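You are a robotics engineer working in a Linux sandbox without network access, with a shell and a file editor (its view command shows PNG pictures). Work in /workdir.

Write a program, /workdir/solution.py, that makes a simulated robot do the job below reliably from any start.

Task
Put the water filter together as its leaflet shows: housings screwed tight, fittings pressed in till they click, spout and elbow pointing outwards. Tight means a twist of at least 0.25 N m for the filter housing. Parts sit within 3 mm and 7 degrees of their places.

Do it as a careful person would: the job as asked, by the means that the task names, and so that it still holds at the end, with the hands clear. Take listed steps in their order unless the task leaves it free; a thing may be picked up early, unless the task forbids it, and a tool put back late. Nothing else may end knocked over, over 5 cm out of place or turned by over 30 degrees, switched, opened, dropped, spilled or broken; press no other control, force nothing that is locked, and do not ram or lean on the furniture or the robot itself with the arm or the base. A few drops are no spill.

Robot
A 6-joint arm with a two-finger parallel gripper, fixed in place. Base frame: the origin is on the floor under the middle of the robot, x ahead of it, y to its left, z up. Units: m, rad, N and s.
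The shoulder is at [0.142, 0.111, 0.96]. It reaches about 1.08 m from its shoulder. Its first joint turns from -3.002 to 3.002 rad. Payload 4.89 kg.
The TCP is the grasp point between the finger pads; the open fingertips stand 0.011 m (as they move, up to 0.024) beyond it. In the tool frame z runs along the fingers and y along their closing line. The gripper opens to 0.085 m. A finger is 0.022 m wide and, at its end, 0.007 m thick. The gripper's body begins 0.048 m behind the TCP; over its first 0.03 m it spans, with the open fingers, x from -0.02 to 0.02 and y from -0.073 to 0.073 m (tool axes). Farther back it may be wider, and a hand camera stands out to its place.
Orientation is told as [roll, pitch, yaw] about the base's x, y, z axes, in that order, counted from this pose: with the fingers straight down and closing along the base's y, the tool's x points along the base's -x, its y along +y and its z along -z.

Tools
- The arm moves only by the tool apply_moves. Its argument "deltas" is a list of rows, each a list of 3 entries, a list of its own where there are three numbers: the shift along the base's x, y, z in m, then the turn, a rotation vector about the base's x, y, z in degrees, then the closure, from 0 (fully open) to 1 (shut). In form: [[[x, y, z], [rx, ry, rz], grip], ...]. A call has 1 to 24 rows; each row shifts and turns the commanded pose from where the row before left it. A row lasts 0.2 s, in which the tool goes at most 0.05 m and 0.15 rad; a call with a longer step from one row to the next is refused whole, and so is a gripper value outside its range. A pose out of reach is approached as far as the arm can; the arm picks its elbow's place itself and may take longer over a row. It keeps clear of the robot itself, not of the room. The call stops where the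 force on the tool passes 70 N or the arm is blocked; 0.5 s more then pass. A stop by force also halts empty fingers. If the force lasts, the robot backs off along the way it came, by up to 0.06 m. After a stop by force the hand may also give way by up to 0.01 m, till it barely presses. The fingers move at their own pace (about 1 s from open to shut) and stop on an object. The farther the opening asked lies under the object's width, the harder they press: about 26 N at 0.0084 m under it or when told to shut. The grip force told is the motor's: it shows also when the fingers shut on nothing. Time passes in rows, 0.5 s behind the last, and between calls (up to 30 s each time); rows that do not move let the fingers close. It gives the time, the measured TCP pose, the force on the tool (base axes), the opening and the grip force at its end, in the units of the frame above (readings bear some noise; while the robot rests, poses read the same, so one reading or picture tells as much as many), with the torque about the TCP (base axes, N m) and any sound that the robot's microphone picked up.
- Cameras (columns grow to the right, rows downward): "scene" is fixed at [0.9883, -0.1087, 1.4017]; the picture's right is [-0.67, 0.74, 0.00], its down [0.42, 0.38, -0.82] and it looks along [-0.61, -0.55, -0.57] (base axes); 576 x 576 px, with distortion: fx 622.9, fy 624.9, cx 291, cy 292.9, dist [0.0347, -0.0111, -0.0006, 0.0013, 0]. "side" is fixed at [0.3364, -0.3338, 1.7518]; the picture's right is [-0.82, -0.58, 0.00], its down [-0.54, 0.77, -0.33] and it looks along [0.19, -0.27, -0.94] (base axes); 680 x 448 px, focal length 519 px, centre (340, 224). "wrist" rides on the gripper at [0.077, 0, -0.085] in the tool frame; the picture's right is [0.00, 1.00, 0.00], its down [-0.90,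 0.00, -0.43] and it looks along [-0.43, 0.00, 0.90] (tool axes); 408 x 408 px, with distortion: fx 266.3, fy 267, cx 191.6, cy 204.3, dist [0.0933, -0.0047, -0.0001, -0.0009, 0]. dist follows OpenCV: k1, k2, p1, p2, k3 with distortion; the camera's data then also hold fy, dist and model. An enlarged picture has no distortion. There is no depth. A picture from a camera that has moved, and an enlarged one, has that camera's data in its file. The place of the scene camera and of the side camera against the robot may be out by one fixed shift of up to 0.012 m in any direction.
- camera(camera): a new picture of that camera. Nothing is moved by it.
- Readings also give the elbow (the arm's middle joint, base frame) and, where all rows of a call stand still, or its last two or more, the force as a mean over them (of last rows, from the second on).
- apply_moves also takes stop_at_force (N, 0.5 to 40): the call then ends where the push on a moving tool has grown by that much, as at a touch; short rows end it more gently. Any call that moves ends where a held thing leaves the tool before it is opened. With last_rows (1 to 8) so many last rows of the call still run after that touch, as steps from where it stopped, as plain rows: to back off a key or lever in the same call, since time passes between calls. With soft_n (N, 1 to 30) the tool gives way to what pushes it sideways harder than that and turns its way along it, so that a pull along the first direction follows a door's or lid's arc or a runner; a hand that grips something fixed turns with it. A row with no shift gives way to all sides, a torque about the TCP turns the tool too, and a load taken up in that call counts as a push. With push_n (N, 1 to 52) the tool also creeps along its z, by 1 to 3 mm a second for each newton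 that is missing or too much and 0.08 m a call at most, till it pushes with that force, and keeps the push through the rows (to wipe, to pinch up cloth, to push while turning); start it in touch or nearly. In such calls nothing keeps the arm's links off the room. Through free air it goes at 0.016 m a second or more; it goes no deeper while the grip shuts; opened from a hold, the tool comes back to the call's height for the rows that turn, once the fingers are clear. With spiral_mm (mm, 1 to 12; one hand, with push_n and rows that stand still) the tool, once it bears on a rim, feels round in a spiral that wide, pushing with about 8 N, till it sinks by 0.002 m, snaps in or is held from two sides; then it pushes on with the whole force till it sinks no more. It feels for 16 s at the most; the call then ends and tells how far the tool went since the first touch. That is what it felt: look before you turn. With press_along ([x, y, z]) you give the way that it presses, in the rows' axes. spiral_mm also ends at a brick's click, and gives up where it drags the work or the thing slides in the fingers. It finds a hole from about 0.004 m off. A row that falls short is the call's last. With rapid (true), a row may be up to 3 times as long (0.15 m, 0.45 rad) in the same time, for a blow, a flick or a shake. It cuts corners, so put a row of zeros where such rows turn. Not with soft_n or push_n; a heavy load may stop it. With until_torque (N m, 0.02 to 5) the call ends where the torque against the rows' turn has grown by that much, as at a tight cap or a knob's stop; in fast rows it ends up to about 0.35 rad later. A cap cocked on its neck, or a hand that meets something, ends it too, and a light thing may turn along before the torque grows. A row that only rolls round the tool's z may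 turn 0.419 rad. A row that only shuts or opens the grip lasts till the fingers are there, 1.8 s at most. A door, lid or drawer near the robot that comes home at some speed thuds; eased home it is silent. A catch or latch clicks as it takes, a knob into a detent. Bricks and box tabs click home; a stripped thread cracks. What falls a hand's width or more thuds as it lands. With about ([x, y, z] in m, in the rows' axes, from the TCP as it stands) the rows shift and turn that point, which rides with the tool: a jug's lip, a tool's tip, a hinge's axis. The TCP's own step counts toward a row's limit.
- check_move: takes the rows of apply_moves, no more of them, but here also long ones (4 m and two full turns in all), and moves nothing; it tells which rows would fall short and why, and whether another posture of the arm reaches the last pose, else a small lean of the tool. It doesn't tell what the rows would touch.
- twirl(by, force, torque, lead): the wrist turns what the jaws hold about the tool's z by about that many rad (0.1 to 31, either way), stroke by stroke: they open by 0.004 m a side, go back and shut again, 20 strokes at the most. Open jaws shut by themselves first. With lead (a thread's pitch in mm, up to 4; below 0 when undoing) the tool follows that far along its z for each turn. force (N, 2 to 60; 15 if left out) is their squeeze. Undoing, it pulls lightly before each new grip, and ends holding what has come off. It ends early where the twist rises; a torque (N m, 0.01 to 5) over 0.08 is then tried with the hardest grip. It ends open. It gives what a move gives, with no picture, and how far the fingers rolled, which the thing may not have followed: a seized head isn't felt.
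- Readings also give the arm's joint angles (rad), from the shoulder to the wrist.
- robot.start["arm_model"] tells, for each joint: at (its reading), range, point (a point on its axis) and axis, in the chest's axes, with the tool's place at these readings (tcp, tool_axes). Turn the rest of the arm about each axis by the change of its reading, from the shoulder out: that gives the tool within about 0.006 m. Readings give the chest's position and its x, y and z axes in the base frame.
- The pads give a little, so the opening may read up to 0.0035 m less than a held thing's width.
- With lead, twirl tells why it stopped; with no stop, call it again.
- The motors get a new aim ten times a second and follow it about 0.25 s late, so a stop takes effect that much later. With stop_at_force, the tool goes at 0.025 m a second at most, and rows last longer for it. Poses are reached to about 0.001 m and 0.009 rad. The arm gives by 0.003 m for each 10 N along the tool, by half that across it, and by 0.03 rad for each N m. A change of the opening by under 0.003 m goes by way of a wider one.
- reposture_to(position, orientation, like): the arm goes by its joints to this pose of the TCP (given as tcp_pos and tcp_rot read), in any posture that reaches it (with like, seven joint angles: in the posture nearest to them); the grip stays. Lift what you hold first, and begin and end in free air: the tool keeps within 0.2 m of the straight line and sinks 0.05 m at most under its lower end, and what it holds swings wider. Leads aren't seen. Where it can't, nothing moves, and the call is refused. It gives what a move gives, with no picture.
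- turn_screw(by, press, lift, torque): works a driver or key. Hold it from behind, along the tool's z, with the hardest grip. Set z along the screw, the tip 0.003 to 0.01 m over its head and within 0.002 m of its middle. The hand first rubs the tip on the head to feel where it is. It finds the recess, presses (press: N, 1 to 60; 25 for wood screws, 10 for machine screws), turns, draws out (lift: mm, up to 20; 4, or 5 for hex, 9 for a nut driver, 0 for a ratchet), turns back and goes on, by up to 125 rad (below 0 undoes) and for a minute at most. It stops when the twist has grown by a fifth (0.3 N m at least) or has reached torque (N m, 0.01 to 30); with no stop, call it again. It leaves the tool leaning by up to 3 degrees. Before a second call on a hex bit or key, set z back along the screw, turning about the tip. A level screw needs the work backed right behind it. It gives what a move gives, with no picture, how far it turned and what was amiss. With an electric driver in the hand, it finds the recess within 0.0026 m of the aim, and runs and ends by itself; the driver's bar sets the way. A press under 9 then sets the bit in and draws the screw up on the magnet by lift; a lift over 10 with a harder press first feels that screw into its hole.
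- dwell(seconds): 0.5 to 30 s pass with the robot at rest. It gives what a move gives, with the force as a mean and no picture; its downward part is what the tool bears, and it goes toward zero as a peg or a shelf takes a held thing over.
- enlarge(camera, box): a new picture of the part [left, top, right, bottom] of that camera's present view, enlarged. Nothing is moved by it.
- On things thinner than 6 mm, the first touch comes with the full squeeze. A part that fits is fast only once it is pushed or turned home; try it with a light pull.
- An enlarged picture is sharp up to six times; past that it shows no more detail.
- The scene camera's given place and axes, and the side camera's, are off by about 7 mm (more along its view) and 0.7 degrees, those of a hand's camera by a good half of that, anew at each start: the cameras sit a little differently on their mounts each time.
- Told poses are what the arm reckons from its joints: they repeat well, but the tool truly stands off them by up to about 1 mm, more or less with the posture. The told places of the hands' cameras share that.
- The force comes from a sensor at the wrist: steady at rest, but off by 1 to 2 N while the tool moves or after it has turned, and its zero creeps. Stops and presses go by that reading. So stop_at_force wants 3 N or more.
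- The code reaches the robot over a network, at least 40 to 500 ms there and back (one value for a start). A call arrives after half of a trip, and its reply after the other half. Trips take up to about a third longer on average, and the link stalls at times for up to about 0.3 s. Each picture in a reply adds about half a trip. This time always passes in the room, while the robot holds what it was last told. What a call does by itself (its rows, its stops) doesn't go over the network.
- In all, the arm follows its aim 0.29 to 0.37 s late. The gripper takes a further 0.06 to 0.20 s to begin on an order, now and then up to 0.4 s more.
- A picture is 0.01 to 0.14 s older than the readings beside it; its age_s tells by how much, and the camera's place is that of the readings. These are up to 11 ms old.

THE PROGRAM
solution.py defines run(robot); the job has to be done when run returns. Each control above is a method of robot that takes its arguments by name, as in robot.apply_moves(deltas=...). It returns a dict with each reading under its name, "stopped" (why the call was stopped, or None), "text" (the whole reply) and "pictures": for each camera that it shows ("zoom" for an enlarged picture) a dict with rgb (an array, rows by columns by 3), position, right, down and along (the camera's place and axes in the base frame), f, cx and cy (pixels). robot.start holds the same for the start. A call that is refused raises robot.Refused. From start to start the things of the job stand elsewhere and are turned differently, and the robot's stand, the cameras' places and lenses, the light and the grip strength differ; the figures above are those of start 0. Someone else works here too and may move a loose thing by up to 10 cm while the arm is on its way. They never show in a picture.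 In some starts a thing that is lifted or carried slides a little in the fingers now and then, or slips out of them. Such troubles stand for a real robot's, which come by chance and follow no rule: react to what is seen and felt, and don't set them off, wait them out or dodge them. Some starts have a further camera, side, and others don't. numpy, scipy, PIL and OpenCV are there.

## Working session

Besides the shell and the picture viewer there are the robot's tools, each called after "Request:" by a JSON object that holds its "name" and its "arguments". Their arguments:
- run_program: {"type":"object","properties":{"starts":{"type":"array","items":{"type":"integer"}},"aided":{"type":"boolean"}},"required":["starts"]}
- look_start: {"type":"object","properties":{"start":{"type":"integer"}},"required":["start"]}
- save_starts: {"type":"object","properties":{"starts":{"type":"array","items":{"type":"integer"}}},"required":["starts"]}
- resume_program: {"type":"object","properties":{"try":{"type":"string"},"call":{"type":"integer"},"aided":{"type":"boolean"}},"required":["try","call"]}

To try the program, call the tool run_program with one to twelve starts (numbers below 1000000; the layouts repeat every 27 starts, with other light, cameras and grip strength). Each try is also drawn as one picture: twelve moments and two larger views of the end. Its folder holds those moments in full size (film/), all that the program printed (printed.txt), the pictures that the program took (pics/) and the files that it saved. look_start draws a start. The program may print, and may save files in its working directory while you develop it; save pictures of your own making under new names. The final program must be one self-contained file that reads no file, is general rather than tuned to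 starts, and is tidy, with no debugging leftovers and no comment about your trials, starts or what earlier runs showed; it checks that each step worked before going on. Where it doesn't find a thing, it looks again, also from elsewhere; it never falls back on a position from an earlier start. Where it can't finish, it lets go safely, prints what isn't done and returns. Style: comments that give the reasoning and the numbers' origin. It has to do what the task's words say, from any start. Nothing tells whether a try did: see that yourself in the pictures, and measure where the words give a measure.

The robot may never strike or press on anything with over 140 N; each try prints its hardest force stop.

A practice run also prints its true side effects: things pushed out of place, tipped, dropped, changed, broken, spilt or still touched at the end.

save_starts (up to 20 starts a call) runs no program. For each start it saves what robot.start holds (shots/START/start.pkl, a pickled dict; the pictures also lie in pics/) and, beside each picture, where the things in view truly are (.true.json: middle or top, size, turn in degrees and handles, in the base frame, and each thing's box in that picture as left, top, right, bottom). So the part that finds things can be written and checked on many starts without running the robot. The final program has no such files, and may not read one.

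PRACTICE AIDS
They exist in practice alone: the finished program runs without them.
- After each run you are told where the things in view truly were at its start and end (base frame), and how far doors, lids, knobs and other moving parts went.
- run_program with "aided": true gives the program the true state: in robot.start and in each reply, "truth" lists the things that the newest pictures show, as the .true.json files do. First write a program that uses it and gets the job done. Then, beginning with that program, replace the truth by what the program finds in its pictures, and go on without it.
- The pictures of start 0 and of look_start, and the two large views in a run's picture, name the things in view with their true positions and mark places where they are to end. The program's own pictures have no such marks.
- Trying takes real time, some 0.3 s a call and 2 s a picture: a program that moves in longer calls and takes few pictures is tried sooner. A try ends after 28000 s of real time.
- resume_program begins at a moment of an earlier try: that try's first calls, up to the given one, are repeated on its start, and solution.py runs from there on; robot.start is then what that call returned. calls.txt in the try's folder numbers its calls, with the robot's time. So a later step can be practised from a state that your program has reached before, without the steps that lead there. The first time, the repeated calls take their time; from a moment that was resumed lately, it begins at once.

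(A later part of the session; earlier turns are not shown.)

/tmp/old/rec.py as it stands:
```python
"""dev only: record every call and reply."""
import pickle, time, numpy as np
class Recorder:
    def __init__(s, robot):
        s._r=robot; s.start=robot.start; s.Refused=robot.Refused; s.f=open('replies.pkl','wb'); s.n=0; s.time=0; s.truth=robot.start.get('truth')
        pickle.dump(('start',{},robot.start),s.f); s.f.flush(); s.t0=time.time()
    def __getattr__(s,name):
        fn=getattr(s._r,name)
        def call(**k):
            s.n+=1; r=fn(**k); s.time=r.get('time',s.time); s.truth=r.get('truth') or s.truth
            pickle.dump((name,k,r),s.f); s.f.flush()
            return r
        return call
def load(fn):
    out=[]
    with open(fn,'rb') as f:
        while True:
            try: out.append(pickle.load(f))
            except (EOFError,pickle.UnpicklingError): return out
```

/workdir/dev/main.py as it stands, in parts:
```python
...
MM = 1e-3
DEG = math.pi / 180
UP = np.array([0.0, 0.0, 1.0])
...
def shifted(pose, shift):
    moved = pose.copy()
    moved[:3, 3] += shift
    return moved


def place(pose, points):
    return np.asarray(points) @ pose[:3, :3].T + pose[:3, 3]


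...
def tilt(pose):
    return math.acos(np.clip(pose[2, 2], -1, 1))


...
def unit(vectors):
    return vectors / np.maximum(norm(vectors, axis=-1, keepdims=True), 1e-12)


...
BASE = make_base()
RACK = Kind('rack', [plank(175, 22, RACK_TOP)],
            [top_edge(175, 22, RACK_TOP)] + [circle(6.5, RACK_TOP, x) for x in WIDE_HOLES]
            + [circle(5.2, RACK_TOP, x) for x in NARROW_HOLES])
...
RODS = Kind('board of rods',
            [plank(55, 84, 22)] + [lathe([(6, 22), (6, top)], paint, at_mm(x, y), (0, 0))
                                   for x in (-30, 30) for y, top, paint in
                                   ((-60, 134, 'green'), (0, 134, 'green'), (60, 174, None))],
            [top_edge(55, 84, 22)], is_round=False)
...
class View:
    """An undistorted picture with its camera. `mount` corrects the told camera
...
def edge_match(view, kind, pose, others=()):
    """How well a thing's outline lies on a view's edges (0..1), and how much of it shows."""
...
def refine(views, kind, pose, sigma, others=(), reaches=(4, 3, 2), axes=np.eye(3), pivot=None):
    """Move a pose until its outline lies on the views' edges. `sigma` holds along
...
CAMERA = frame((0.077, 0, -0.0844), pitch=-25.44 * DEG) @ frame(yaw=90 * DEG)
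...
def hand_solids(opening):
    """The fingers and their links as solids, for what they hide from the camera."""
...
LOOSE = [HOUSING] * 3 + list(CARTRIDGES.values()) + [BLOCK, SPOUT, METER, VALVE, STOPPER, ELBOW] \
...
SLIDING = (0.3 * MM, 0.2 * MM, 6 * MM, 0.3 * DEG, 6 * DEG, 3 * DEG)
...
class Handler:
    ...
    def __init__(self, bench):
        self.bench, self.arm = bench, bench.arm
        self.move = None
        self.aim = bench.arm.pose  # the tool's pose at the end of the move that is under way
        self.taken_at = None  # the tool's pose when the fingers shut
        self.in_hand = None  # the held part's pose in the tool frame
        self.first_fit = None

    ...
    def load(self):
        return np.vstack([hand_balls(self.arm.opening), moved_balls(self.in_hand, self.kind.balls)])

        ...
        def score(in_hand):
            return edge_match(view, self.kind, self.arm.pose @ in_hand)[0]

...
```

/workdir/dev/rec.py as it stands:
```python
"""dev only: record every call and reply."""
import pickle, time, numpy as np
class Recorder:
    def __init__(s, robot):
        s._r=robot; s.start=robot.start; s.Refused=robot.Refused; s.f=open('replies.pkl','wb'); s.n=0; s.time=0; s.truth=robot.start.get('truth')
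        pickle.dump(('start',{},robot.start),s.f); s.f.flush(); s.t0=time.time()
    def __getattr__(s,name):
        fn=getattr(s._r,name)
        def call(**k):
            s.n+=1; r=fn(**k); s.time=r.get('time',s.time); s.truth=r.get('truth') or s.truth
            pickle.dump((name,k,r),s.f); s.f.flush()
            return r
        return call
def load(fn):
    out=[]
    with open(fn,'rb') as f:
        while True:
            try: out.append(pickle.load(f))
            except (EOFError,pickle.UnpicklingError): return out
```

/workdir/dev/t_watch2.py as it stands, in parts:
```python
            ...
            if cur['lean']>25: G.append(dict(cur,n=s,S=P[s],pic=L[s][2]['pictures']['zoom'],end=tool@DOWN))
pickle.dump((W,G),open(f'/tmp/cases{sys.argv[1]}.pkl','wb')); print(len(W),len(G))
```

```bash
cd /workdir/dev; cat > x.py <<'E'
from tools import *
import collections
kinds=[BASE,RACK,RODS]+LOOSE
W=pickle.load(open(f'/tmp/cases{sys.argv[1]}.pkl','rb'))[0]; res=[]
for w in W:
    S=w['S']; k=kinds[S['held']]; v=View(w['pic'],S['mount'],S['gains']); v.hand=[(s,S['pose']) for s in hand_solids(S['opening'])]
    tool=S['pose']; closing=tool[:3,1]; level=unit(np.cross(closing,UP)); axes=np.column_stack([level,closing,np.cross(level,closing)])
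    fit=lambda ih,sg:inv(tool)@refine([v],k,tool@ih,sg,(),(8,5,3,2),axes,S['middle']); score=lambda ih:edge_match(v,k,tool@ih)[0]
    now,then=-tool[2,:3],-w['taken'][2,:3]; sight=unit(place(S['in_hand'],k.centre)-CAMERA[:3,3]); ff=S['first_fit']
    downs=[now]+[d for d in (unit(now+then),then) if d@now<.97 and d@sight<.9]
    seeds=[shifted(ff,drop*MM*d) for d in downs for drop in (0,1.5,3,5,7,10,14)]
    fits=[max((fit(s,sg) for s in seeds),key=score) for sg in (SLIDING,(.3*MM,.2*MM,6*MM,.3*DEG,.3*DEG,.3*DEG),(.3*MM,.2*MM,6*MM,.3*DEG,1.5*DEG,.5*DEG))]
    res.append(dict(run=w['run'],n=w['n'],k=k.name.split()[-1],un=max(score(ff),score(S['in_hand'])),sc=[score(f) for f in fits],truth=w['truth'],
        poses=[(place(p,k.centre),tilt(p)/DEG,p[:3,3]) for p in [tool@S['in_hand']]+[tool@f@inv(ff)@S['in_hand'] for f in fits]]))
pickle.dump(res,open(f'/tmp/res{sys.argv[1]}.pkl','wb'))
E
export OMP_NUM_THREADS=1; python x.py a & python x.py b; wait; cat > y.py <<'E'
import pickle,numpy as np
R=sum((pickle.load(open(f'/tmp/res{x}.pkl','rb')) for x in 'ab'),[])
def old(r): return 1 if r['sc'][0]>r['un']+.06 else 0
def nested(m,j=1):
    def f(r):
        i,s=(j+1,r['sc'][j]) if r['sc'][j]>r['un']+.06 else (0,r['un'])
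        return 1 if r['sc'][0]>max(s,r['sc'][j])+m else i
    return f
rules={'none':lambda r:0,'old':old,'slide only':nested(9),'nest.06':nested(.06),'nest.12':nested(.12),'nest.2':nested(.2),'stiff':nested(9,2),'stiff.12':nested(.12,2)}
for grp in ('elbow','rest'):
  for name,f in rules.items():
    E=np.array([[np.linalg.norm((p[0]-r['truth']['centre'])[:2])*1e3,(p[0][2]-r['truth']['centre'][2])*1e3,p[1]-r['truth']['tilt']] for r in R if (r['k']=='elbow')==(grp=='elbow') for p in [r['poses'][f(r)]]])
    print(grp,'%-10s'%name,len(E),'rms xy,z,tilt',np.sqrt((E**2).mean(0)).round(2),'xy>2:',(E[:,0]>2).sum(),'z>2.5:',(abs(E[:,1])>2.5).sum(),'tilt>2.5:',(abs(E[:,2])>2.5).sum())
E
python y.py
```

```text
elbow none       98 rms xy,z,tilt [1.41 1.32 1.42] xy>2: 9 z>2.5: 12 tilt>2.5: 6
elbow old        98 rms xy,z,tilt [1.36 1.24 1.65] xy>2: 7 z>2.5: 5 tilt>2.5: 13
elbow slide only 98 rms xy,z,tilt [1.45 1.24 1.41] xy>2: 9 z>2.5: 7 tilt>2.5: 6
elbow nest.06    98 rms xy,z,tilt [1.38 1.27 1.6 ] xy>2: 7 z>2.5: 6 tilt>2.5: 12
elbow nest.12    98 rms xy,z,tilt [1.4  1.25 1.32] xy>2: 9 z>2.5: 5 tilt>2.5: 8
elbow nest.2     98 rms xy,z,tilt [1.46 1.32 1.14] xy>2: 9 z>2.5: 5 tilt>2.5: 6
elbow stiff      98 rms xy,z,tilt [1.39 1.21 1.39] xy>2: 7 z>2.5: 6 tilt>2.5: 9
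elbow stiff.12   98 rms xy,z,tilt [1.38 1.26 1.38] xy>2: 7 z>2.5: 6 tilt>2.5: 9
rest none       564 rms xy,z,tilt [1.   1.38 7.63] xy>2: 5 z>2.5: 7 tilt>2.5: 10
rest old        564 rms xy,z,tilt [1.   0.91 7.64] xy>2: 4 z>2.5: 5 tilt>2.5: 14
rest slide only 564 rms xy,z,tilt [1.   0.91 7.63] xy>2: 5 z>2.5: 4 tilt>2.5: 10
rest nest.06    564 rms xy,z,tilt [1.   0.89 7.63] xy>2: 5 z>2.5: 4 tilt>2.5: 13
rest nest.12    564 rms xy,z,tilt [1.   0.89 7.63] xy>2: 5 z>2.5: 4 tilt>2.5: 11
rest nest.2     564 rms xy,z,tilt [1.   0.91 7.63] xy>2: 5 z>2.5: 4 tilt>2.5: 10
rest stiff      564 rms xy,z,tilt [1.   0.91 7.63] xy>2: 4 z>2.5: 5 tilt>2.5: 11
rest stiff.12   564 rms xy,z,tilt [1.   0.91 7.63] xy>2: 4 z>2.5: 5 tilt>2.5: 11
```

```bash
cd /workdir; ls; cd dev; ls; wc -l p*.py main.py; cat build.sh
```

```text
dev
dev_bak1
dev_bak2
dev_bak3
dev_bak4
m.png
m2.png
pics
runs
shots
solution.py
start0
__pycache__
build.sh
cal0.npy
cal010.pkl
d1.txt
d2.txt
devrun.py
ed.py
fitshape.py
foot.pkl
lg.sh
lib0.py
m1.py
m2.py
m3.py
m4.py
m5.py
main.py
main_old.py
meas.py
p1_parts.py
p2_vision.py
p3_arm.py
p4_a_bench.py
p4_b_plan.py
p4_c_hand.py
p5_job.py
rec.py
scene0.pkl
scene1.pkl
scene10.pkl
scene11.pkl
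scene14.pkl
scene15.pkl
scene2.pkl
scene3.pkl
scene5.pkl
scene6.pkl
scene8.pkl
scene9.pkl
scenes.pkl
spout.pkl
t_cal.py
t_calls.py
t_cand.py
t_drop.py
t_foot.py
t_map.py
t_pics.py
t_plan.py
t_pr.py
t_probe.py
t_probe2.py
t_probe3.py
t_probe4.py
t_replay.py
t_restudy.py
t_scene.py
t_search.py
t_seeds.py
t_show.py
t_sp.py
t_spout.py
t_study.py
t_sum.sh
t_top.py
t_track.py
t_watch.py
t_watch2.py
t_why.py
tools.py
x.py
y.py
   330 p1_parts.py
   524 p2_vision.py
   398 p3_arm.py
   479 p4_a_bench.py
   384 p4_b_plan.py
   287 p4_c_hand.py
   208 p5_job.py
  2610 main.py
  5220 total
cd /workdir/dev; cat p1_parts.py p2_vision.py p3_arm.py p4_*.py p5_*.py > main.py 2>/dev/null; true
```

```bash
cd /workdir/dev; cat p4_c_hand.py
```

```text
# --------------------------------------------------------------------------
# Handling: taking a part, watching it in the fingers and setting it in
# --------------------------------------------------------------------------

SQUEEZE = 10 * MM  # the grip is at its hardest from 8.4 mm under a part's width on
WHOLE = 1.0  # a span that gives the hand camera's whole view
# Where to try next when a part has come down on the rim, as (level, closing line) in mm.
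# Chamfers catch about 1.4 mm. The fingers centre a part on their closing line, while
# across it lies the camera's line of sight, along which a fit is weakest.
DIPS = ((0, 0), (1.6, 0), (-1.6, 0), (3.2, 0), (-3.2, 0), (0.8, 1.6), (-0.8, -1.6),
        (-1.6, 1.6), (1.6, -1.6), (4.8, 0), (-4.8, 0))
TIGHT = 0.4  # N m; 0.25 is asked for, and the wrist's reading is not exact
# Freedom of a part along (level, closing line, up): as the fingers shut on it
# while it rests, and later, when it can only slide down or swing between the pads.
SETTLING = (1.5 * MM, 0.5 * MM, FIXED, 0.5 * DEG, 0.5 * DEG, 2 * DEG)
SLIDING = (0.3 * MM, 0.2 * MM, 6 * MM, 0.3 * DEG, 6 * DEG, 3 * DEG)
SWINGING = (0.3 * MM, 0.2 * MM, 0.5 * MM, 0.7 * DEG, 2 * DEG, 0.5 * DEG)


class Handler:
    """Carries out one Transfer at a time."""

    def __init__(self, bench):
        self.bench, self.arm = bench, bench.arm
        self.move = None
        self.aim = bench.arm.pose  # the tool's pose at the end of the move that is under way
        self.taken_at = None  # the tool's pose when the fingers shut
        self.in_hand = None  # the held part's pose in the tool frame
        self.first_fit = None

    @property
    def kind(self):
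        return self.bench.held.kind

    def load(self):
        return np.vstack([hand_balls(self.arm.opening), moved_balls(self.in_hand, self.kind.balls)])

    def has_part(self):
        """Empty fingers shut by the whole SQUEEZE."""
        return self.arm.opening > self.move.hold.grip.width - 0.7 * SQUEEZE

    def fits(self, tool, end):
        """Whether the hand can be at a tool pose at all and open there, with no margin."""
        angles = self.arm.linkage.joints(tool)
        if angles is None:
            return False
        balls = np.vstack(self.arm.body(tool, angles, sweep(self.move.hold.grip.width, end.play)))
        return min(over_table(balls), self.bench.obstacles().gap(balls)) > -0.5 * MM

    def check_grip(self):
        if not self.has_part():
            raise Trouble('the fingers are empty')

    def look_in_hand(self):
        centre = place(self.arm.pose @ self.in_hand, self.kind.centre)
        return self.arm.picture(centre, 2.4 * self.kind.radius + 30 * MM)

    def pad_axes(self):
        """The level direction between the pads, their closing line, and up between them."""
        closing = self.arm.pose[:3, 1]
        level = unit(np.cross(closing, UP))
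        return np.column_stack([level, closing, np.cross(level, closing)])

    def fit_in_hand(self, view, in_hand, sigma, others=()):
        """The held part's pose in the tool frame, fitted to a view."""
        tool = self.arm.pose
        return inv(tool) @ refine([view], self.kind, tool @ in_hand, sigma, others, (8, 5, 3, 2),
                                  self.pad_axes(), self.move.hold.middle)

    def take(self, thing, move):
        """Come down on a part, after a last look at it from right above, and grip it."""
        arm, bench, kind, hold = self.arm, self.bench, thing.kind, move.hold
        thing.pose, self.aim = move.source.pose, move.source.pose @ hold.tool
        arm.fingers(hold.grip.width + 2 * move.source.play)
        above = headroom(kind, thing.pose, hold) * UP
        bench.go(shifted(thing.pose @ hold.tool, above))
        moved = bench.check([arm.picture(thing.centre, WHOLE)])
        if moved:
            raise Trouble(f'a {moved[0].kind.name} seems to have moved')
        view, others = arm.picture(thing.centre, 2.4 * kind.radius + 30 * MM), bench.cover(thing.centre, [thing])
        pose = refine([view], kind, thing.pose, (2 * MM, 2 * MM, FIXED, FIXED, FIXED, 2 * DEG), others,
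                      (10, 6, 3, 2), pivot=hold.middle)
        if edge_match(view, kind, pose, others)[0] < GONE:
            raise Trouble('it does not show under the hand')
        thing.pose, tool = pose, pose @ hold.tool
        arm.move(shifted(tool, above))
        if arm.feel(tool, 5) and arm.pose[2, 3] > tool[2, 3] + 1.5 * MM:
            arm.move(shifted(tool, above))
            raise Trouble('the hand met something on its way down')
        arm.fingers(hold.grip.width - SQUEEZE)
        bench.held, self.move, self.taken_at, self.in_hand = thing, move, arm.pose, inv(hold.tool)
        self.check_grip()
        view = self.look_in_hand()
        # The fingers centre the part on their closing line; otherwise it stays where it was.
        in_hand = inv(arm.pose) @ thing.pose
        in_hand[1, 3] -= place(in_hand, hold.middle)[1]
        self.in_hand = self.fit_in_hand(view, in_hand, SETTLING, others)
        self.first_fit = self.fit_in_hand(view, self.in_hand, SLIDING, others)

    def watch(self):
        """Note how the part has slid: down as the hand is turned now, or as it was when
        it took the part. Only the change since the first fit counts, so that errors of
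        the part's model cancel. It has to better the match by 0.06, which is more than a
        change of light does. Paint is left out, since it fails in the hand's shadow."""
        def score(in_hand):
            return edge_match(view, self.kind, self.arm.pose @ in_hand)[0]

        self.check_grip()
        view, now, then = self.look_in_hand(), -self.arm.pose[2, :3], -self.taken_at[2, :3]
        sight = unit(place(self.in_hand, self.kind.centre) - CAMERA[:3, 3])
        # A slide along the line of sight does not show, so it is left to the DIPS.
        downs = [now] + [down for down in (unit(now + then), then) if down @ now < 0.97 and down @ sight < 0.9]
        fit = max((self.fit_in_hand(view, shifted(self.first_fit, drop * MM * down), SLIDING)
                   for down in downs for drop in (0, 1.5, 3, 5, 7, 10, 14)), key=score)
        unmoved = max(score(self.first_fit), score(self.in_hand)) + 0.06
        if max(score(fit), unmoved) < GONE:
            raise Trouble('it does not show in the fingers')
        if score(fit) > unmoved:
            self.in_hand, self.first_fit = fit @ inv(self.first_fit) @ self.in_hand, fit

    def watch_foot(self, view):
        """Fit the foot of a spout that is held high up, where half a degree of swing is enough to
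        miss the hole. A slide shows only in the collar's size, so each one is tried in turn."""
        def fitted(seed):
            tube = [(solid, seed) for solid in SPOUT.solids[2:]]
            fit = refine([view], SPOUT_FOOT, seed, SWINGING, tube, (5, 3, 2), self.pad_axes(), middle)
            return edge_match(view, SPOUT_FOOT, fit, tube)[0] + 0.06 * (seed is pose), fit

        pose, middle = self.arm.pose @ self.in_hand, self.move.hold.middle
        seeds = [shifted(pose, drop * MM * UP) for drop in range(-15, 16, 3)]
        seeds = [swung(seed, middle, SPOUT_FOOT.centre, (slide(view, SPOUT_FOOT, seed, 12 * MM)[1] - seed)[:3, 3])
                 for seed in seeds]
        score, fit = max(map(fitted, [pose] + seeds), key=lambda entry: entry[0])
        if score < FOUND:
            raise Trouble('its foot does not show where it should')
        self.in_hand = inv(self.arm.pose) @ fit

    def sight(self, view, seat):
        """The shift with which a view shows a seat. It holds the arm's own error at this
        posture, which is the same for the part in the hand."""
        fixture, spot = seat.fixture, seat.offset[:3, 3]
        others = self.bench.cover(seat.pose[:3, 3], [fixture])
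        if self.bench.held:
            others += posed([Thing(self.kind, self.arm.pose @ self.in_hand)])
        pose = refine([view], fixture.kind, fixture.pose, (1.5 * MM, 1.5 * MM, FIXED, FIXED, FIXED, 0.1 * DEG),
                      others, (8, 5, 3, 2), pivot=spot)
        return place(pose, spot) - place(fixture.pose, spot)

    def line_up(self, height, dip=(0, 0)):
        """Look at the part and at its seat, and bring it over the seat at a height.
        Returns the tool's pose with the part home."""
        arm, seat, target = self.arm, self.move.seat, self.move.target.pose
        self.watch()
        if seat.depth:
            view = arm.picture(seat.pose[:3, 3], 0.13)
            if self.kind is SPOUT and self.move.hold.middle[2] > 0.12:
                self.watch_foot(view)
            target = shifted(target, self.sight(view, seat) + self.pad_axes()[:, :2] @ dip * MM * (1, 1, 0))
        home = target @ inv(self.in_hand)
        if self.kind.stem and not self.fits(home, self.move.target):
            # The hand has no room to make up for all of the part's swing. A stem goes in
            # 2 degrees askew too, and how it points matters only in a port.
            swing = turn_between(target, self.move.target.pose @ self.move.hold.tool @ self.in_hand)
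            most = np.array([2, 2, 2 if seat.clicks else 20]) * DEG
            home = twist(turn=np.clip(swing, -most, most), about=target[:3, 3]) @ home
        if not self.fits(home, self.move.target):
            raise Trouble('it has slid too far in the fingers')
        if arm.feel(shifted(home, height * UP), 6, 4 * MM):
            raise Trouble('it met something over its seat')
        return home

    def bring(self):
        """Lift the part gently, since its stem may be in a hole, and take it to its seat."""
        arm, move = self.arm, self.move
        out = move.source.pose[:3, 2] if stands(move.source.pose) else UP
        arm.move(shifted(arm.pose, (self.kind.stem + 5 * MM) * out), 5 * MM)
        self.check_grip()
        self.aim = move.target.pose @ move.hold.tool
        first, *later = move.seat.stations
        self.bench.go(shifted(move.target.pose, first * UP) @ inv(self.in_hand), self.load())
        for height in later:
            if arm.feel(shifted(self.line_up(first), height * UP), 5, 4 * MM):
                raise Trouble('it met something over its seat')

    def set_in(self):
        """Lower the part by feel until it is home in its seat. A harder push is kept for a
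        part that is past the chamfers, which are 2.4 mm deep together, since on the rim it
        would flip out of the fingers."""
        arm, seat = self.arm, self.move.seat
        rim = seat.depth
        for dip in DIPS:
            home = self.line_up(seat.depth + 4 * MM, dip)
            arm.heard = ''
            left = self.press(home, seat.force)
            rim = min(max(rim, left), seat.depth + 1 * MM)
            if 'snap' not in arm.heard and 0.5 * seat.depth < left < rim - 2.4 * MM:
                left = self.press(home, seat.force + 4)
            is_in = left < max(0.5 * seat.depth, 3 * MM)
            if 'snap' not in arm.heard and is_in and (seat.clicks or seat.force > 6 and left > 1 * MM):
                self.press(home, 18)
            if 'snap' in arm.heard or is_in and not seat.clicks:
                return
            arm.move(shifted(home, seat.stations[-1] * UP), 5 * MM)
        raise Trouble('it does not go into its seat')

    def press(self, home, force):
        """Go down to a touch, and return how far from home that is. The aim lies deeper,
        since the arm gives by 0.3 mm for each newton and a slide may have been misjudged."""
        touched = self.arm.feel(shifted(home, -(13 + 0.3 * force) * MM * UP), force, 1.5 * MM)
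        if 'snap' not in self.arm.heard:
            self.check_grip()
            if not touched:
                raise Trouble('it met nothing where its seat should be')
        return self.arm.pose[2, 3] - home[2, 3]

    def let_go(self, end):
        """Open the fingers and rise clear of the part, which rests at that End now."""
        arm, thing, hold = self.arm, self.bench.held, self.move.hold
        self.bench.held, thing.pose = None, end.pose
        arm.fingers(max(arm.opening, hold.grip.width + 2 * end.play))
        rise = headroom(thing.kind, arm.pose @ self.in_hand, hold)
        if end.back:
            arm.move(arm.pose @ frame(-end.back * UP), 10 * MM)
        arm.move(shifted(arm.pose, rise * UP), 10 * MM)

    def origin(self):
        """The seat from which the held part was taken; its stem may have been in a hole."""
        bench, pose = self.bench, self.move.source.pose
        block = bench.block
        fixture = block if block.pose is not None and norm((block.pose - pose)[:2, 3]) < 10 * MM else bench.rack
        sunk = stands(pose) and pose[2, 3] > TABLE + 3 * MM
        return Seat(fixture, inv(fixture.pose) @ pose, sunk * self.kind.stem / MM)

    def give_back(self):
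        """After trouble: put a held part back where it was taken, or note that it is gone."""
        arm, bench, thing = self.arm, self.bench, self.bench.held
        if thing is None:
            return
        try:
            self.check_grip()
            self.move = self.move._replace(target=self.move.source, seat=self.origin())
            self.bring()
            self.set_in()
        except Trouble:
            if self.has_part():  # however it sits in the fingers, the hand itself fits there
                bench.go(shifted(self.taken_at, (self.kind.stem + 20 * MM) * UP), self.load())
                arm.feel(shifted(self.taken_at, -3 * MM * UP), 5)
        if self.has_part():
            self.let_go(self.move.source)
        else:
            bench.held, thing.pose, thing.was_at = None, None, place(arm.pose @ self.in_hand, thing.kind.centre)
            arm.fingers(self.move.hold.grip.width + 2 * self.move.source.play)

    def shove(self, thing, tool, stroke):
        """Push a part along the bench with the shut fingertips, and stop if it jams."""
        arm = self.arm
        above, self.aim = (thing.heights[1] - TABLE + 12 * MM) * UP, tool
        arm.fingers(0)
        self.bench.go(shifted(tool, above))
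        if not arm.feel(tool, 5):
            arm.feel(shifted(tool, stroke), 6)
            thing.pushed = (arm.pose - tool)[:3, 3] * (1, 1, 0)
            thing.pose = shifted(thing.pose, thing.pushed)
            arm.move(shifted(arm.pose, -2 * MM * unit(stroke)))
        arm.move(shifted(arm.pose, above), 10 * MM)

    def twirl(self, by, torque):
        """Turn the held housing on its thread. Returns how far, and whether the twist stopped it."""
        arm = self.arm
        stopped = arm.take(arm.robot.twirl(by=by, force=25, torque=torque, lead=math.copysign(PITCH, by)))
        arm.pose = arm.measured()
        arm.set_opening(arm.opening)
        return abs(arm.reply.get('fingers rolled', 0)), 'torque asked for' in str(stopped)

    def screw(self):
        """Screw the held housing down. One that binds long before the end of its thread
        is cocked; it is undone again, so that it can be lifted off for a new try."""
        full = 2 * math.pi * THREAD / PITCH
        rolled, tight = self.twirl(1.8 * full, TIGHT)
        if not tight or rolled < 0.7 * full:
            self.twirl(-min(rolled, full) - 2, 2 * TIGHT)
            self.let_go(self.move.target)
            raise Trouble(f'it did not get tight as it should, after {rolled:.1f} rad')
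        end = self.move.target
        self.move = self.move._replace(target=end._replace(pose=shifted(end.pose, -THREAD * MM * UP)))
```

```bash
cd /workdir/dev; cat p5_job.py; cat t_watch2.py; cat devrun.py
```

```text
# --------------------------------------------------------------------------
# The job
# --------------------------------------------------------------------------

ATTEMPTS, PATIENCE = 16, 4  # moves and retries for one part, and repeats of one trouble


def steps(bench):
    """(kind, seat) of all parts in the order of the leaflet."""
    base = bench.base
    for x, y in NECKS.values():
        yield SEAL, Seat(base, at_mm(x, y, PLATE_TOP), NECK_TOP - PLATE_TOP, 4)
    for paint, (x, y) in NECKS.items():
        yield CARTRIDGES[paint], Seat(base, at_mm(x, y, NECK_TOP), SPIGOT_TOP - NECK_TOP, 6)
    for paint in NECKS:
        cartridge = bench.things[LOOSE.index(CARTRIDGES[paint])]
        yield BUNG, Seat(cartridge, at_mm(0, 0, CARTRIDGE_TOP - BUNG_STEM), BUNG_STEM, 8)
    # A housing is first lined up over the bung, and is set down on the start of its thread.
    start = HOUSING_FOOT + THREAD
    for x, y in NECKS.values():
        yield HOUSING, Seat(base, at_mm(x, y, start), NECK_TOP - start, 4, (133,))
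    # The spout's port is at the base's +x end and the elbow's at its -x end.
    for kind, paint, yaw in ((METER, 'black', None), (STOPPER, 'red', None), (VALVE, 'orange', None),
                             (SPOUT, 'steel', 0.0), (ELBOW, 'blue', math.pi)):
        yield kind, Seat(base, at_mm(*PORTS[paint], PORT_TOP - STEM, yaw or 0.0), STEM, 10,
                         yaws=ANY_WAY if yaw is None else AIMED, clicks=True)


def is_upright(hold):
    """Whether the tool's z lies on the part's axis, as it must for screwing."""
    return hold.family[2:] == (0, 0)


class Job:
    def __init__(self, robot):
        self.robot, self.arm = robot, Arm(robot)
        self.bench = Bench(self.arm)
        self.handler = Handler(self.bench)

    def choose(self, kind, seat):
        """The loose part of a kind that is easiest to bring to a seat."""
        def cost(thing):
            move = Planner(self.bench, thing).transfer(seat)
            return (move.cost if move else 10) + 5 * len(self.bench.on_top(thing, thing.pose))

        things = [thing for thing in self.bench.loose() if thing.kind is kind]
        if not things:
            raise Missing('it is nowhere to be seen')
        return min(things, key=cost) if len(things) > 1 else things[0]

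    def blocker(self, thing, seat):
        """A loose part that lies on the thing or on its seat, or None."""
        return next(iter(self.bench.on_top(thing, thing.pose) + self.bench.on_top(thing, seat.pose)), None)

    def make_way(self, thing, wish, spots, depth=2):
        """Put aside a loose part near the spots without which `wish(planner)` would find a
        move for the thing, or else push the thing out into the open, or else make way for
        such a push. False if none of that works."""
        bench = self.bench
        near = [other for spot in spots for other in bench.neighbours(thing, spot)] if depth else []
        count = next((count for count in range(len(near)) if wish(Planner(bench, thing, near[:count + 1]))), None)
        if count is not None and self.put_aside(
                near[count], lambda: wish(Planner(bench, thing, near[:count])), depth - 1):
            return True
        push = Planner(bench, thing).shove()
        if push:
            self.handler.shove(thing, *push)
            return True
        return wish is not Planner.shove and self.make_way(thing, Planner.shove, spots[:1], depth)

    def carry_out(self, thing, move):
        handler = self.handler
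        handler.take(thing, move)
        handler.bring()
        handler.set_in()

    def put_aside(self, thing, is_clear, depth=1):
        """Move a part away, if possible to where `is_clear()` comes true. False if it cannot be moved."""
        def helps(move):
            now, thing.pose = thing.pose, move.target.pose
            clear = is_clear()
            thing.pose = now
            return clear

        self.bench.confirm(thing)
        moves = Planner(self.bench, thing).asides()
        if not moves:
            return self.make_way(thing, Planner.asides, [thing.centre], depth)
        move = next(filter(helps, moves), moves[0])
        self.carry_out(thing, move)
        self.handler.let_go(move.target)
        return True

    def screw_down(self, thing, seat):
        """Tighten a housing that stands on its thread, with a new grip if it was held aslant."""
        if not is_upright(self.handler.move.hold):
            self.handler.let_go(self.handler.move.target)
            move = Planner(self.bench, thing).transfer(None, only=is_upright)
            if move is None:
                raise Trouble('the hand does not reach straight over it')
            self.handler.take(thing, move._replace(seat=seat))
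        self.handler.screw()

    def inspect(self, thing, seat):
        """Look from aslant whether a part sits in its seat as it should. The task allows
        3 mm and 7 degrees; a part of that is left for the error of the look."""
        bench, kind, views = self.bench, thing.kind, []
        for _ in range(3):
            view = bench.look(thing.centre, 0.19 + kind.radius, 2.4 * kind.radius + 70 * MM, 40 * DEG, views, thing)
            views.append(view)
            home, others = shifted(thing.pose, self.handler.sight(view, seat)), bench.cover(thing.centre, [thing])
            fits = [refine([view], kind, shifted(home, rise * MM * UP), SEATED, others, pivot=(0, 0, 0))
                    for rise in range(0, 21, 2)]
            score, fit = max(((match(view, kind, fit, others)[0], fit) for fit in fits), key=lambda entry: entry[0])
            turn = tilt(fit) if kind.is_round else norm(turn_between(home, fit))
            if score > FOUND and abs(fit[2, 3] - home[2, 3]) < 2.2 * MM and turn < 5 * DEG:
                return
        raise Trouble('it does not seem to sit right')

    def advance(self, kind, seat, hold_back):
        """Make one move towards getting a part of a kind into a seat. With `hold_back` the
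        last move, into the seat, is left out. True if there is nothing more to do."""
        def wish(planner):
            return planner.towards(seat)

        bench = self.bench
        thing = self.choose(kind, seat)
        bench.confirm(thing)
        other = self.blocker(thing, seat)
        if other and self.put_aside(other, lambda: not self.blocker(thing, seat) and wish(Planner(bench, thing))):
            return False
        # What cannot be taken off a part slides off as that is lifted; a seat has to be free.
        if bench.on_top(thing, seat.pose):
            raise Trouble('something lies on its seat')
        move = wish(Planner(bench, thing))
        if move is None:
            if not self.make_way(thing, wish, [thing.centre, seat.pose[:3, 3]]):
                raise Trouble('found no way to take it')
            return False
        if hold_back and move.seat is seat:
            return True
        self.carry_out(thing, move)
        if move.seat is not seat:
            self.handler.let_go(move.target)
            return False
        if kind is HOUSING:
            self.screw_down(thing, seat)
        # What has clicked or is tight stays in, whatever the look shows: a pull would lift the base.
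        thing.mounted = seat.filled = seat.clicks or kind is HOUSING
        self.handler.let_go(self.handler.move.target)
        if kind is HOUSING:
            bench.follow_base()
        self.inspect(thing, seat)
        thing.mounted = seat.filled = True
        return True

    def mount(self, kind, seat, hold_back=False):
        """Get a part into a seat, starting afresh after any trouble; True if it is in."""
        troubles, upset, self.bench.mishaps = Counter(), False, []
        for _ in range(ATTEMPTS):
            try:
                self.handler.give_back()
                self.bench.recover(kind)
                if upset:
                    self.bench.follow_base()
                upset = False
                if self.advance(kind, seat, hold_back):
                    break
            except (Trouble, self.robot.Refused) as trouble:
                print(f'{kind.name}: {trouble}')
                troubles[str(trouble)] += 2 if isinstance(trouble, Missing) else 1
                self.bench.mishaps.append(self.handler.aim)
                upset = True
            if seat.filled or max(troubles.values(), default=0) >= PATIENCE:
                break
        return seat.filled

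    def stand_clear(self):
        """End with the hand empty, open and well above the filter."""
        self.handler.give_back()
        self.bench.look(self.bench.base.centre, 0.42)
        self.arm.fingers(FULL_OPEN)

    def persist(self, action):
        """Do something, again if there is trouble; True if it was done."""
        for _ in range(PATIENCE):
            try:
                action()
                return True
            except (Trouble, self.robot.Refused) as trouble:
                print(trouble)
        return False


def run(robot):
    job = Job(robot)
    to_do = list(steps(job.bench))
    if job.persist(job.bench.explore):
        while to_do:
            if to_do[0][0] is SPOUT:  # the elbow is stood up before the tall spout is in the way
                job.mount(*to_do[1], hold_back=True)
            if not job.mount(*to_do[0]):
                break
            to_do.pop(0)
        job.persist(job.stand_clear)
    print('Not done: ' + ', '.join(kind.name for kind, _ in to_do) if to_do else 'The filter is assembled.')
"""collects in-hand watch cases and sight cases into cases.pkl"""
from tools import *
import glob,re
NAMES={'valve':'valve spindle','seal':'housing seal','bung':'cartridge bung','housing':'filter housing'}
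kinds=[BASE,RACK,RODS]+LOOSE; W=[]; G=[]
for d in sorted(sum((glob.glob(f'/workdir/runs/{r}_start*') for r in sys.argv[2:]),[])):
    run=d.split('/')[-1]; SS=load(d+'/states.pkl'); L=load(d+'/replies.pkl'); P={s['n']:s for s in SS if s['tag']=='picture'}; cur=None
    for l in open(d+'/log.txt'):
        if not l.strip() or not l.split()[0].isdigit(): continue
        n=int(l.split()[0])
        m=re.search(r" take (.*) cost [\d.]+ (\S+) lean (\d+),(\d+) .*-> \('(.*)', '\[(.*)\]'",l)
        if m: cur=dict(run=run,lean=int(m[4]),to=m[5],off=np.array(m[6].split(),float)*MM,w=0,sight=None,done=False); continue
        if not cur: continue
        if ' hover ' in l: cur['taken']=P[n]['pose']
        if 'TROUBLE' in l: cur=None; continue
        if ' watch ' in l and not cur['w']:
            cur['w']=1; S=P[n]; k=kinds[S['held']]; T=[t for t in L[n][2].get('truth') or [] if t['name']==NAMES.get(k.name,k.name)]
            c=place(S['pose']@S['in_hand'],k.centre)
            if T: W.append(dict(run=run,n=n,S=S,pic=L[n][2]['pictures']['zoom'],truth=min(T,key=lambda t:norm(c-t['centre'])),taken=cur['taken']))
        if ' sight ' in l and not cur['done']: cur['sight']=n
        m=re.search(r'press (\d+) left \[(.*?)\]',l)
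        if m and cur['sight'] and not cur['done'] and float(m[2].split()[2])<2.5:
            cur['done']=True; s=cur['sight']; r=L[n][2]
            tool=frame(r['tcp_pos']); tool[:3,:3]=Rotation.from_euler('xyz',r['tcp_rot']).as_matrix()
            if cur['lean']>25: G.append(dict(cur,n=s,S=P[s],pic=L[s][2]['pictures']['zoom'],end=tool@DOWN))
pickle.dump((W,G),open(f'/tmp/cases{sys.argv[1]}.pkl','wb')); print(len(W),len(G))
"""dev only: runs main with logging against the truth, and state snapshots."""
import sys,time,pickle,os,traceback; sys.path.insert(0,'/workdir/dev')
import main; from main import *
from rec import Recorder
NAMES={'spout':'swan neck spout','valve':'valve spindle','seal':'housing seal','bung':'cartridge bung','housing':'filter housing'}
class Ctx: job=None; truth=None; r=None; log=None; t0=0
def say(*a):
    Ctx.log.write('%4d %4.0f '%(Ctx.r.n,Ctx.r.time)+' '.join(str(x) for x in a)+'\n'); Ctx.log.flush()
def f(v,k=1e3): return '['+' '.join('%.1f'%(x*k) for x in np.ravel(v))+']'
def vs(kind,pose):
    T=[t for t in (Ctx.r.truth or []) if t['name']==NAMES.get(kind.name,kind.name)]
    if not T or pose is None: return ''
    c=place(pose,kind.centre); t=min(T,key=lambda t:norm(c-t['centre']))
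    return 'err'+f(c-t['centre'])+' tilt %.0f/%.0f'%(tilt(pose)/DEG,t['tilt'])
def state():
    j=Ctx.job; b=j.bench; h=j.handler; al=[b.base,b.rack,b.rods]+b.things
    return dict(n=Ctx.r.n,poses=[t.pose for t in al],mounted=[t.mounted for t in al],held=al.index(b.held) if b.held else None,in_hand=h.in_hand,first_fit=h.first_fit,
        middle=h.move.hold.middle if h.move else None,leaflet=b.leaflet,mount=j.arm.mount,gains=j.arm.gains,pose=j.arm.pose,closure=j.arm.closure,opening=j.arm.opening)
def snap(tag,**k):
    with open('states.pkl','ab') as o: pickle.dump(dict(state(),tag=tag,**k),o)
def wrap_(cls,name,after=None,before=None):
    fn=getattr(cls,name)
    def w(s,*a,**k):
        b=before(s,*a,**k) if before else None
        try: r=fn(s,*a,**k)
        except Trouble as e:
            if not hasattr(e,'seen'): e.seen=1; say('TROUBLE in',name,e); snap('trouble')
            raise
        if after: after(s,r,b,*a,**k)
        return r
    setattr(cls,name,w)
scores=[]
def install():
    m0=main.match; e0=main.edge_match
    def match_(*a,**k):
        r=m0(*a,**k); scores.append(r); return r
    def edge_(*a,**k):
        r=e0(*a,**k)
        if sys._getframe(1).f_code.co_name!='match': scores.append(r)
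        return r
    main.match=match_; main.edge_match=edge_
    best=lambda:'best %.2f'%max([s for s,_ in scores],default=0)
    clear=lambda *a,**k:scores.clear()
    wrap_(Arm,'picture',lambda s,r,b,*a,**k:snap('picture',caller=sys._getframe(2).f_code.co_name))
    wrap_(Bench,'explore',lambda s,r,b:[say('mount',f(s.arm.mount[:3,3]),'leaflet',s.leaflet is not None and f((inv(s.rack.pose)@s.leaflet)[:2,3]))]+[say('INIT',t.kind.name,'LOST' if t.pose is None else f(t.centre)+vs(t.kind,t.pose)) for t in [s.base]+s.things])
    wrap_(Bench,'search',lambda s,r,b,*a,**k:say('search; lost:',[t.kind.name for t in s.lost()]))
    wrap_(Bench,'check',lambda s,r,b,*a:r and say('check lost',[t.kind.name for t in r]))
    wrap_(Bench,'study',lambda s,r,b,t:say('study',t.kind.name,r is not None,best(),'moved'+f(place(r,t.kind.centre)-b)+vs(t.kind,r) if r is not None else f(b)),lambda s,t:(clear(),t.centre)[1])
    wrap_(Bench,'follow_base',lambda s,r,b:say('  base',best(),f((s.base.pose-b)[:2,3]),'%.1f'%(turn_between(b,s.base.pose)[2]/DEG),vs(BASE,s.base.pose)),lambda s:(clear(),s.base.pose)[1])
    def pre_take(s,t,m):
        say('take',t.kind.name,'cost %.1f'%m.cost,'%d,%d,%d,%.0f'%(*m.hold.family[:3],m.hold.family[3]*1e3),'lean %.0f,%.0f'%tuple(tilt(e.pose@m.hold.tool@DOWN)/DEG for e in (m.source,m.target)),'play',m.source.play,'->',m.seat and (m.seat.fixture.kind.name,f(m.seat.offset[:3,3]))); clear()
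    wrap_(Handler,'take',lambda s,r,b,t,m:say('  hover',f((t.pose-m.source.pose)[:2,3]),'open %.1f/%.1f'%(s.arm.reply['opening']*1e3,m.hold.grip.width*1e3),'settle',f(place(s.arm.pose@s.in_hand,t.kind.centre)-t.centre),f(turn_between(t.pose,s.arm.pose@s.in_hand),1/DEG),'score %.2f'%scores[-1][0],vs(t.kind,s.arm.pose@s.in_hand)),pre_take)
    wrap_(Handler,'watch',lambda s,r,b:say('  watch',best(),'slid',f(place(s.arm.pose@s.in_hand,s.kind.centre)-place(s.arm.pose@b,s.kind.centre)),f(turn_between(s.arm.pose@b,s.arm.pose@s.in_hand),1/DEG),'open %.1f'%(s.arm.reply['opening']*1e3),vs(s.kind,s.arm.pose@s.in_hand)),lambda s:(clear(),s.in_hand)[1])
    wrap_(Handler,'sight',lambda s,r,b,*a:say('  sight',f(r[:2])))
    wrap_(Handler,'press',lambda s,r,b,home,force:say('  press',force,'left',f((s.arm.pose-home)[:3,3]),'F',f(s.arm.reply['ft_force'],1),repr(s.arm.heard.split()[-3:])))
    wrap_(Handler,'screw')
    wrap_(Arm,'take',lambda s,r,b,reply:'strokes' in reply and say('  twirl',reply.get('fingers rolled'),reply['strokes'],r,'z %.1f'%(reply['tcp_pos'][2]*1e3-b*1e3),reply.get('heard','')),lambda s,reply:s.pose[2,3])
    for n in ('bring','set_in','line_up','let_go','give_back'): wrap_(Handler,n)
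    t0=main.refine
    wrap_(Job,'inspect',lambda s,r,b,t,seat:say('  inspect ok',best(),vs(t.kind,t.pose)),clear)
    wrap_(Job,'advance'); wrap_(Handler,'shove',lambda s,r,b,t,tool,shift:say('  dragged',t.kind.name,f(shift),f(t.centre-b)),lambda s,t,*a:t.centre)
    wrap_(Job,'mount',lambda s,r,b,k,seat,**kw:(say('MOUNT',k.name,r,kw or '','real %.0f'%(time.time()-Ctx.t0)),snap('mounted')),lambda s,k,seat,**kw:snap('begin'))
    i0=Job.__init__
    def init(s,robot): i0(s,robot); Ctx.job=s
    Job.__init__=init
def begin(robot):
    Ctx.r=Recorder(robot); Ctx.log=open('log.txt','w'); Ctx.t0=time.time(); install(); return Ctx.r
def full(robot,limit=None):
    r=begin(robot)
    if limit:
        s0=main.steps; main.steps=lambda b:list(s0(b))[limit if isinstance(limit,slice) else slice(limit)]
    try: main.run(r)
    except Exception: say(traceback.format_exc()); print(traceback.format_exc()[-600:])
    print('sim %.0f real %.0f'%(r.time,time.time()-Ctx.t0))
def resumed(robot,run,call,limit=None):
    from rec import load
    S=[s for s in load(f'/workdir/runs/{run}/states.pkl') if s['n']==call][-1]
    first=load(f'/workdir/runs/{run}/replies.pkl')[0][2]
    r=begin(robot); now=r.start; r.start=first
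    j=Job(r); j.arm.reply=now; b=j.bench
    for t,p,m in zip([b.base,b.rack,b.rods]+b.things,S['poses'],S['mounted']): t.pose,t.mounted=p,m
    j.arm.mount,j.arm.gains,j.arm.pose,j.arm.closure=S['mount'],S['gains'],S['pose'],S['closure']
    b.leaflet=S.get('leaflet'); r.n=call; j.arm.linkage.lamp=place(b.rack.pose,LAMP_AT)
    try:
        for k,seat in list(steps(b))[sum(S['mounted']):limit]:
            if not j.mount(k,seat): break
        j.persist(j.stand_clear)
    except Exception: say(traceback.format_exc()); print(traceback.format_exc()[-600:])
```

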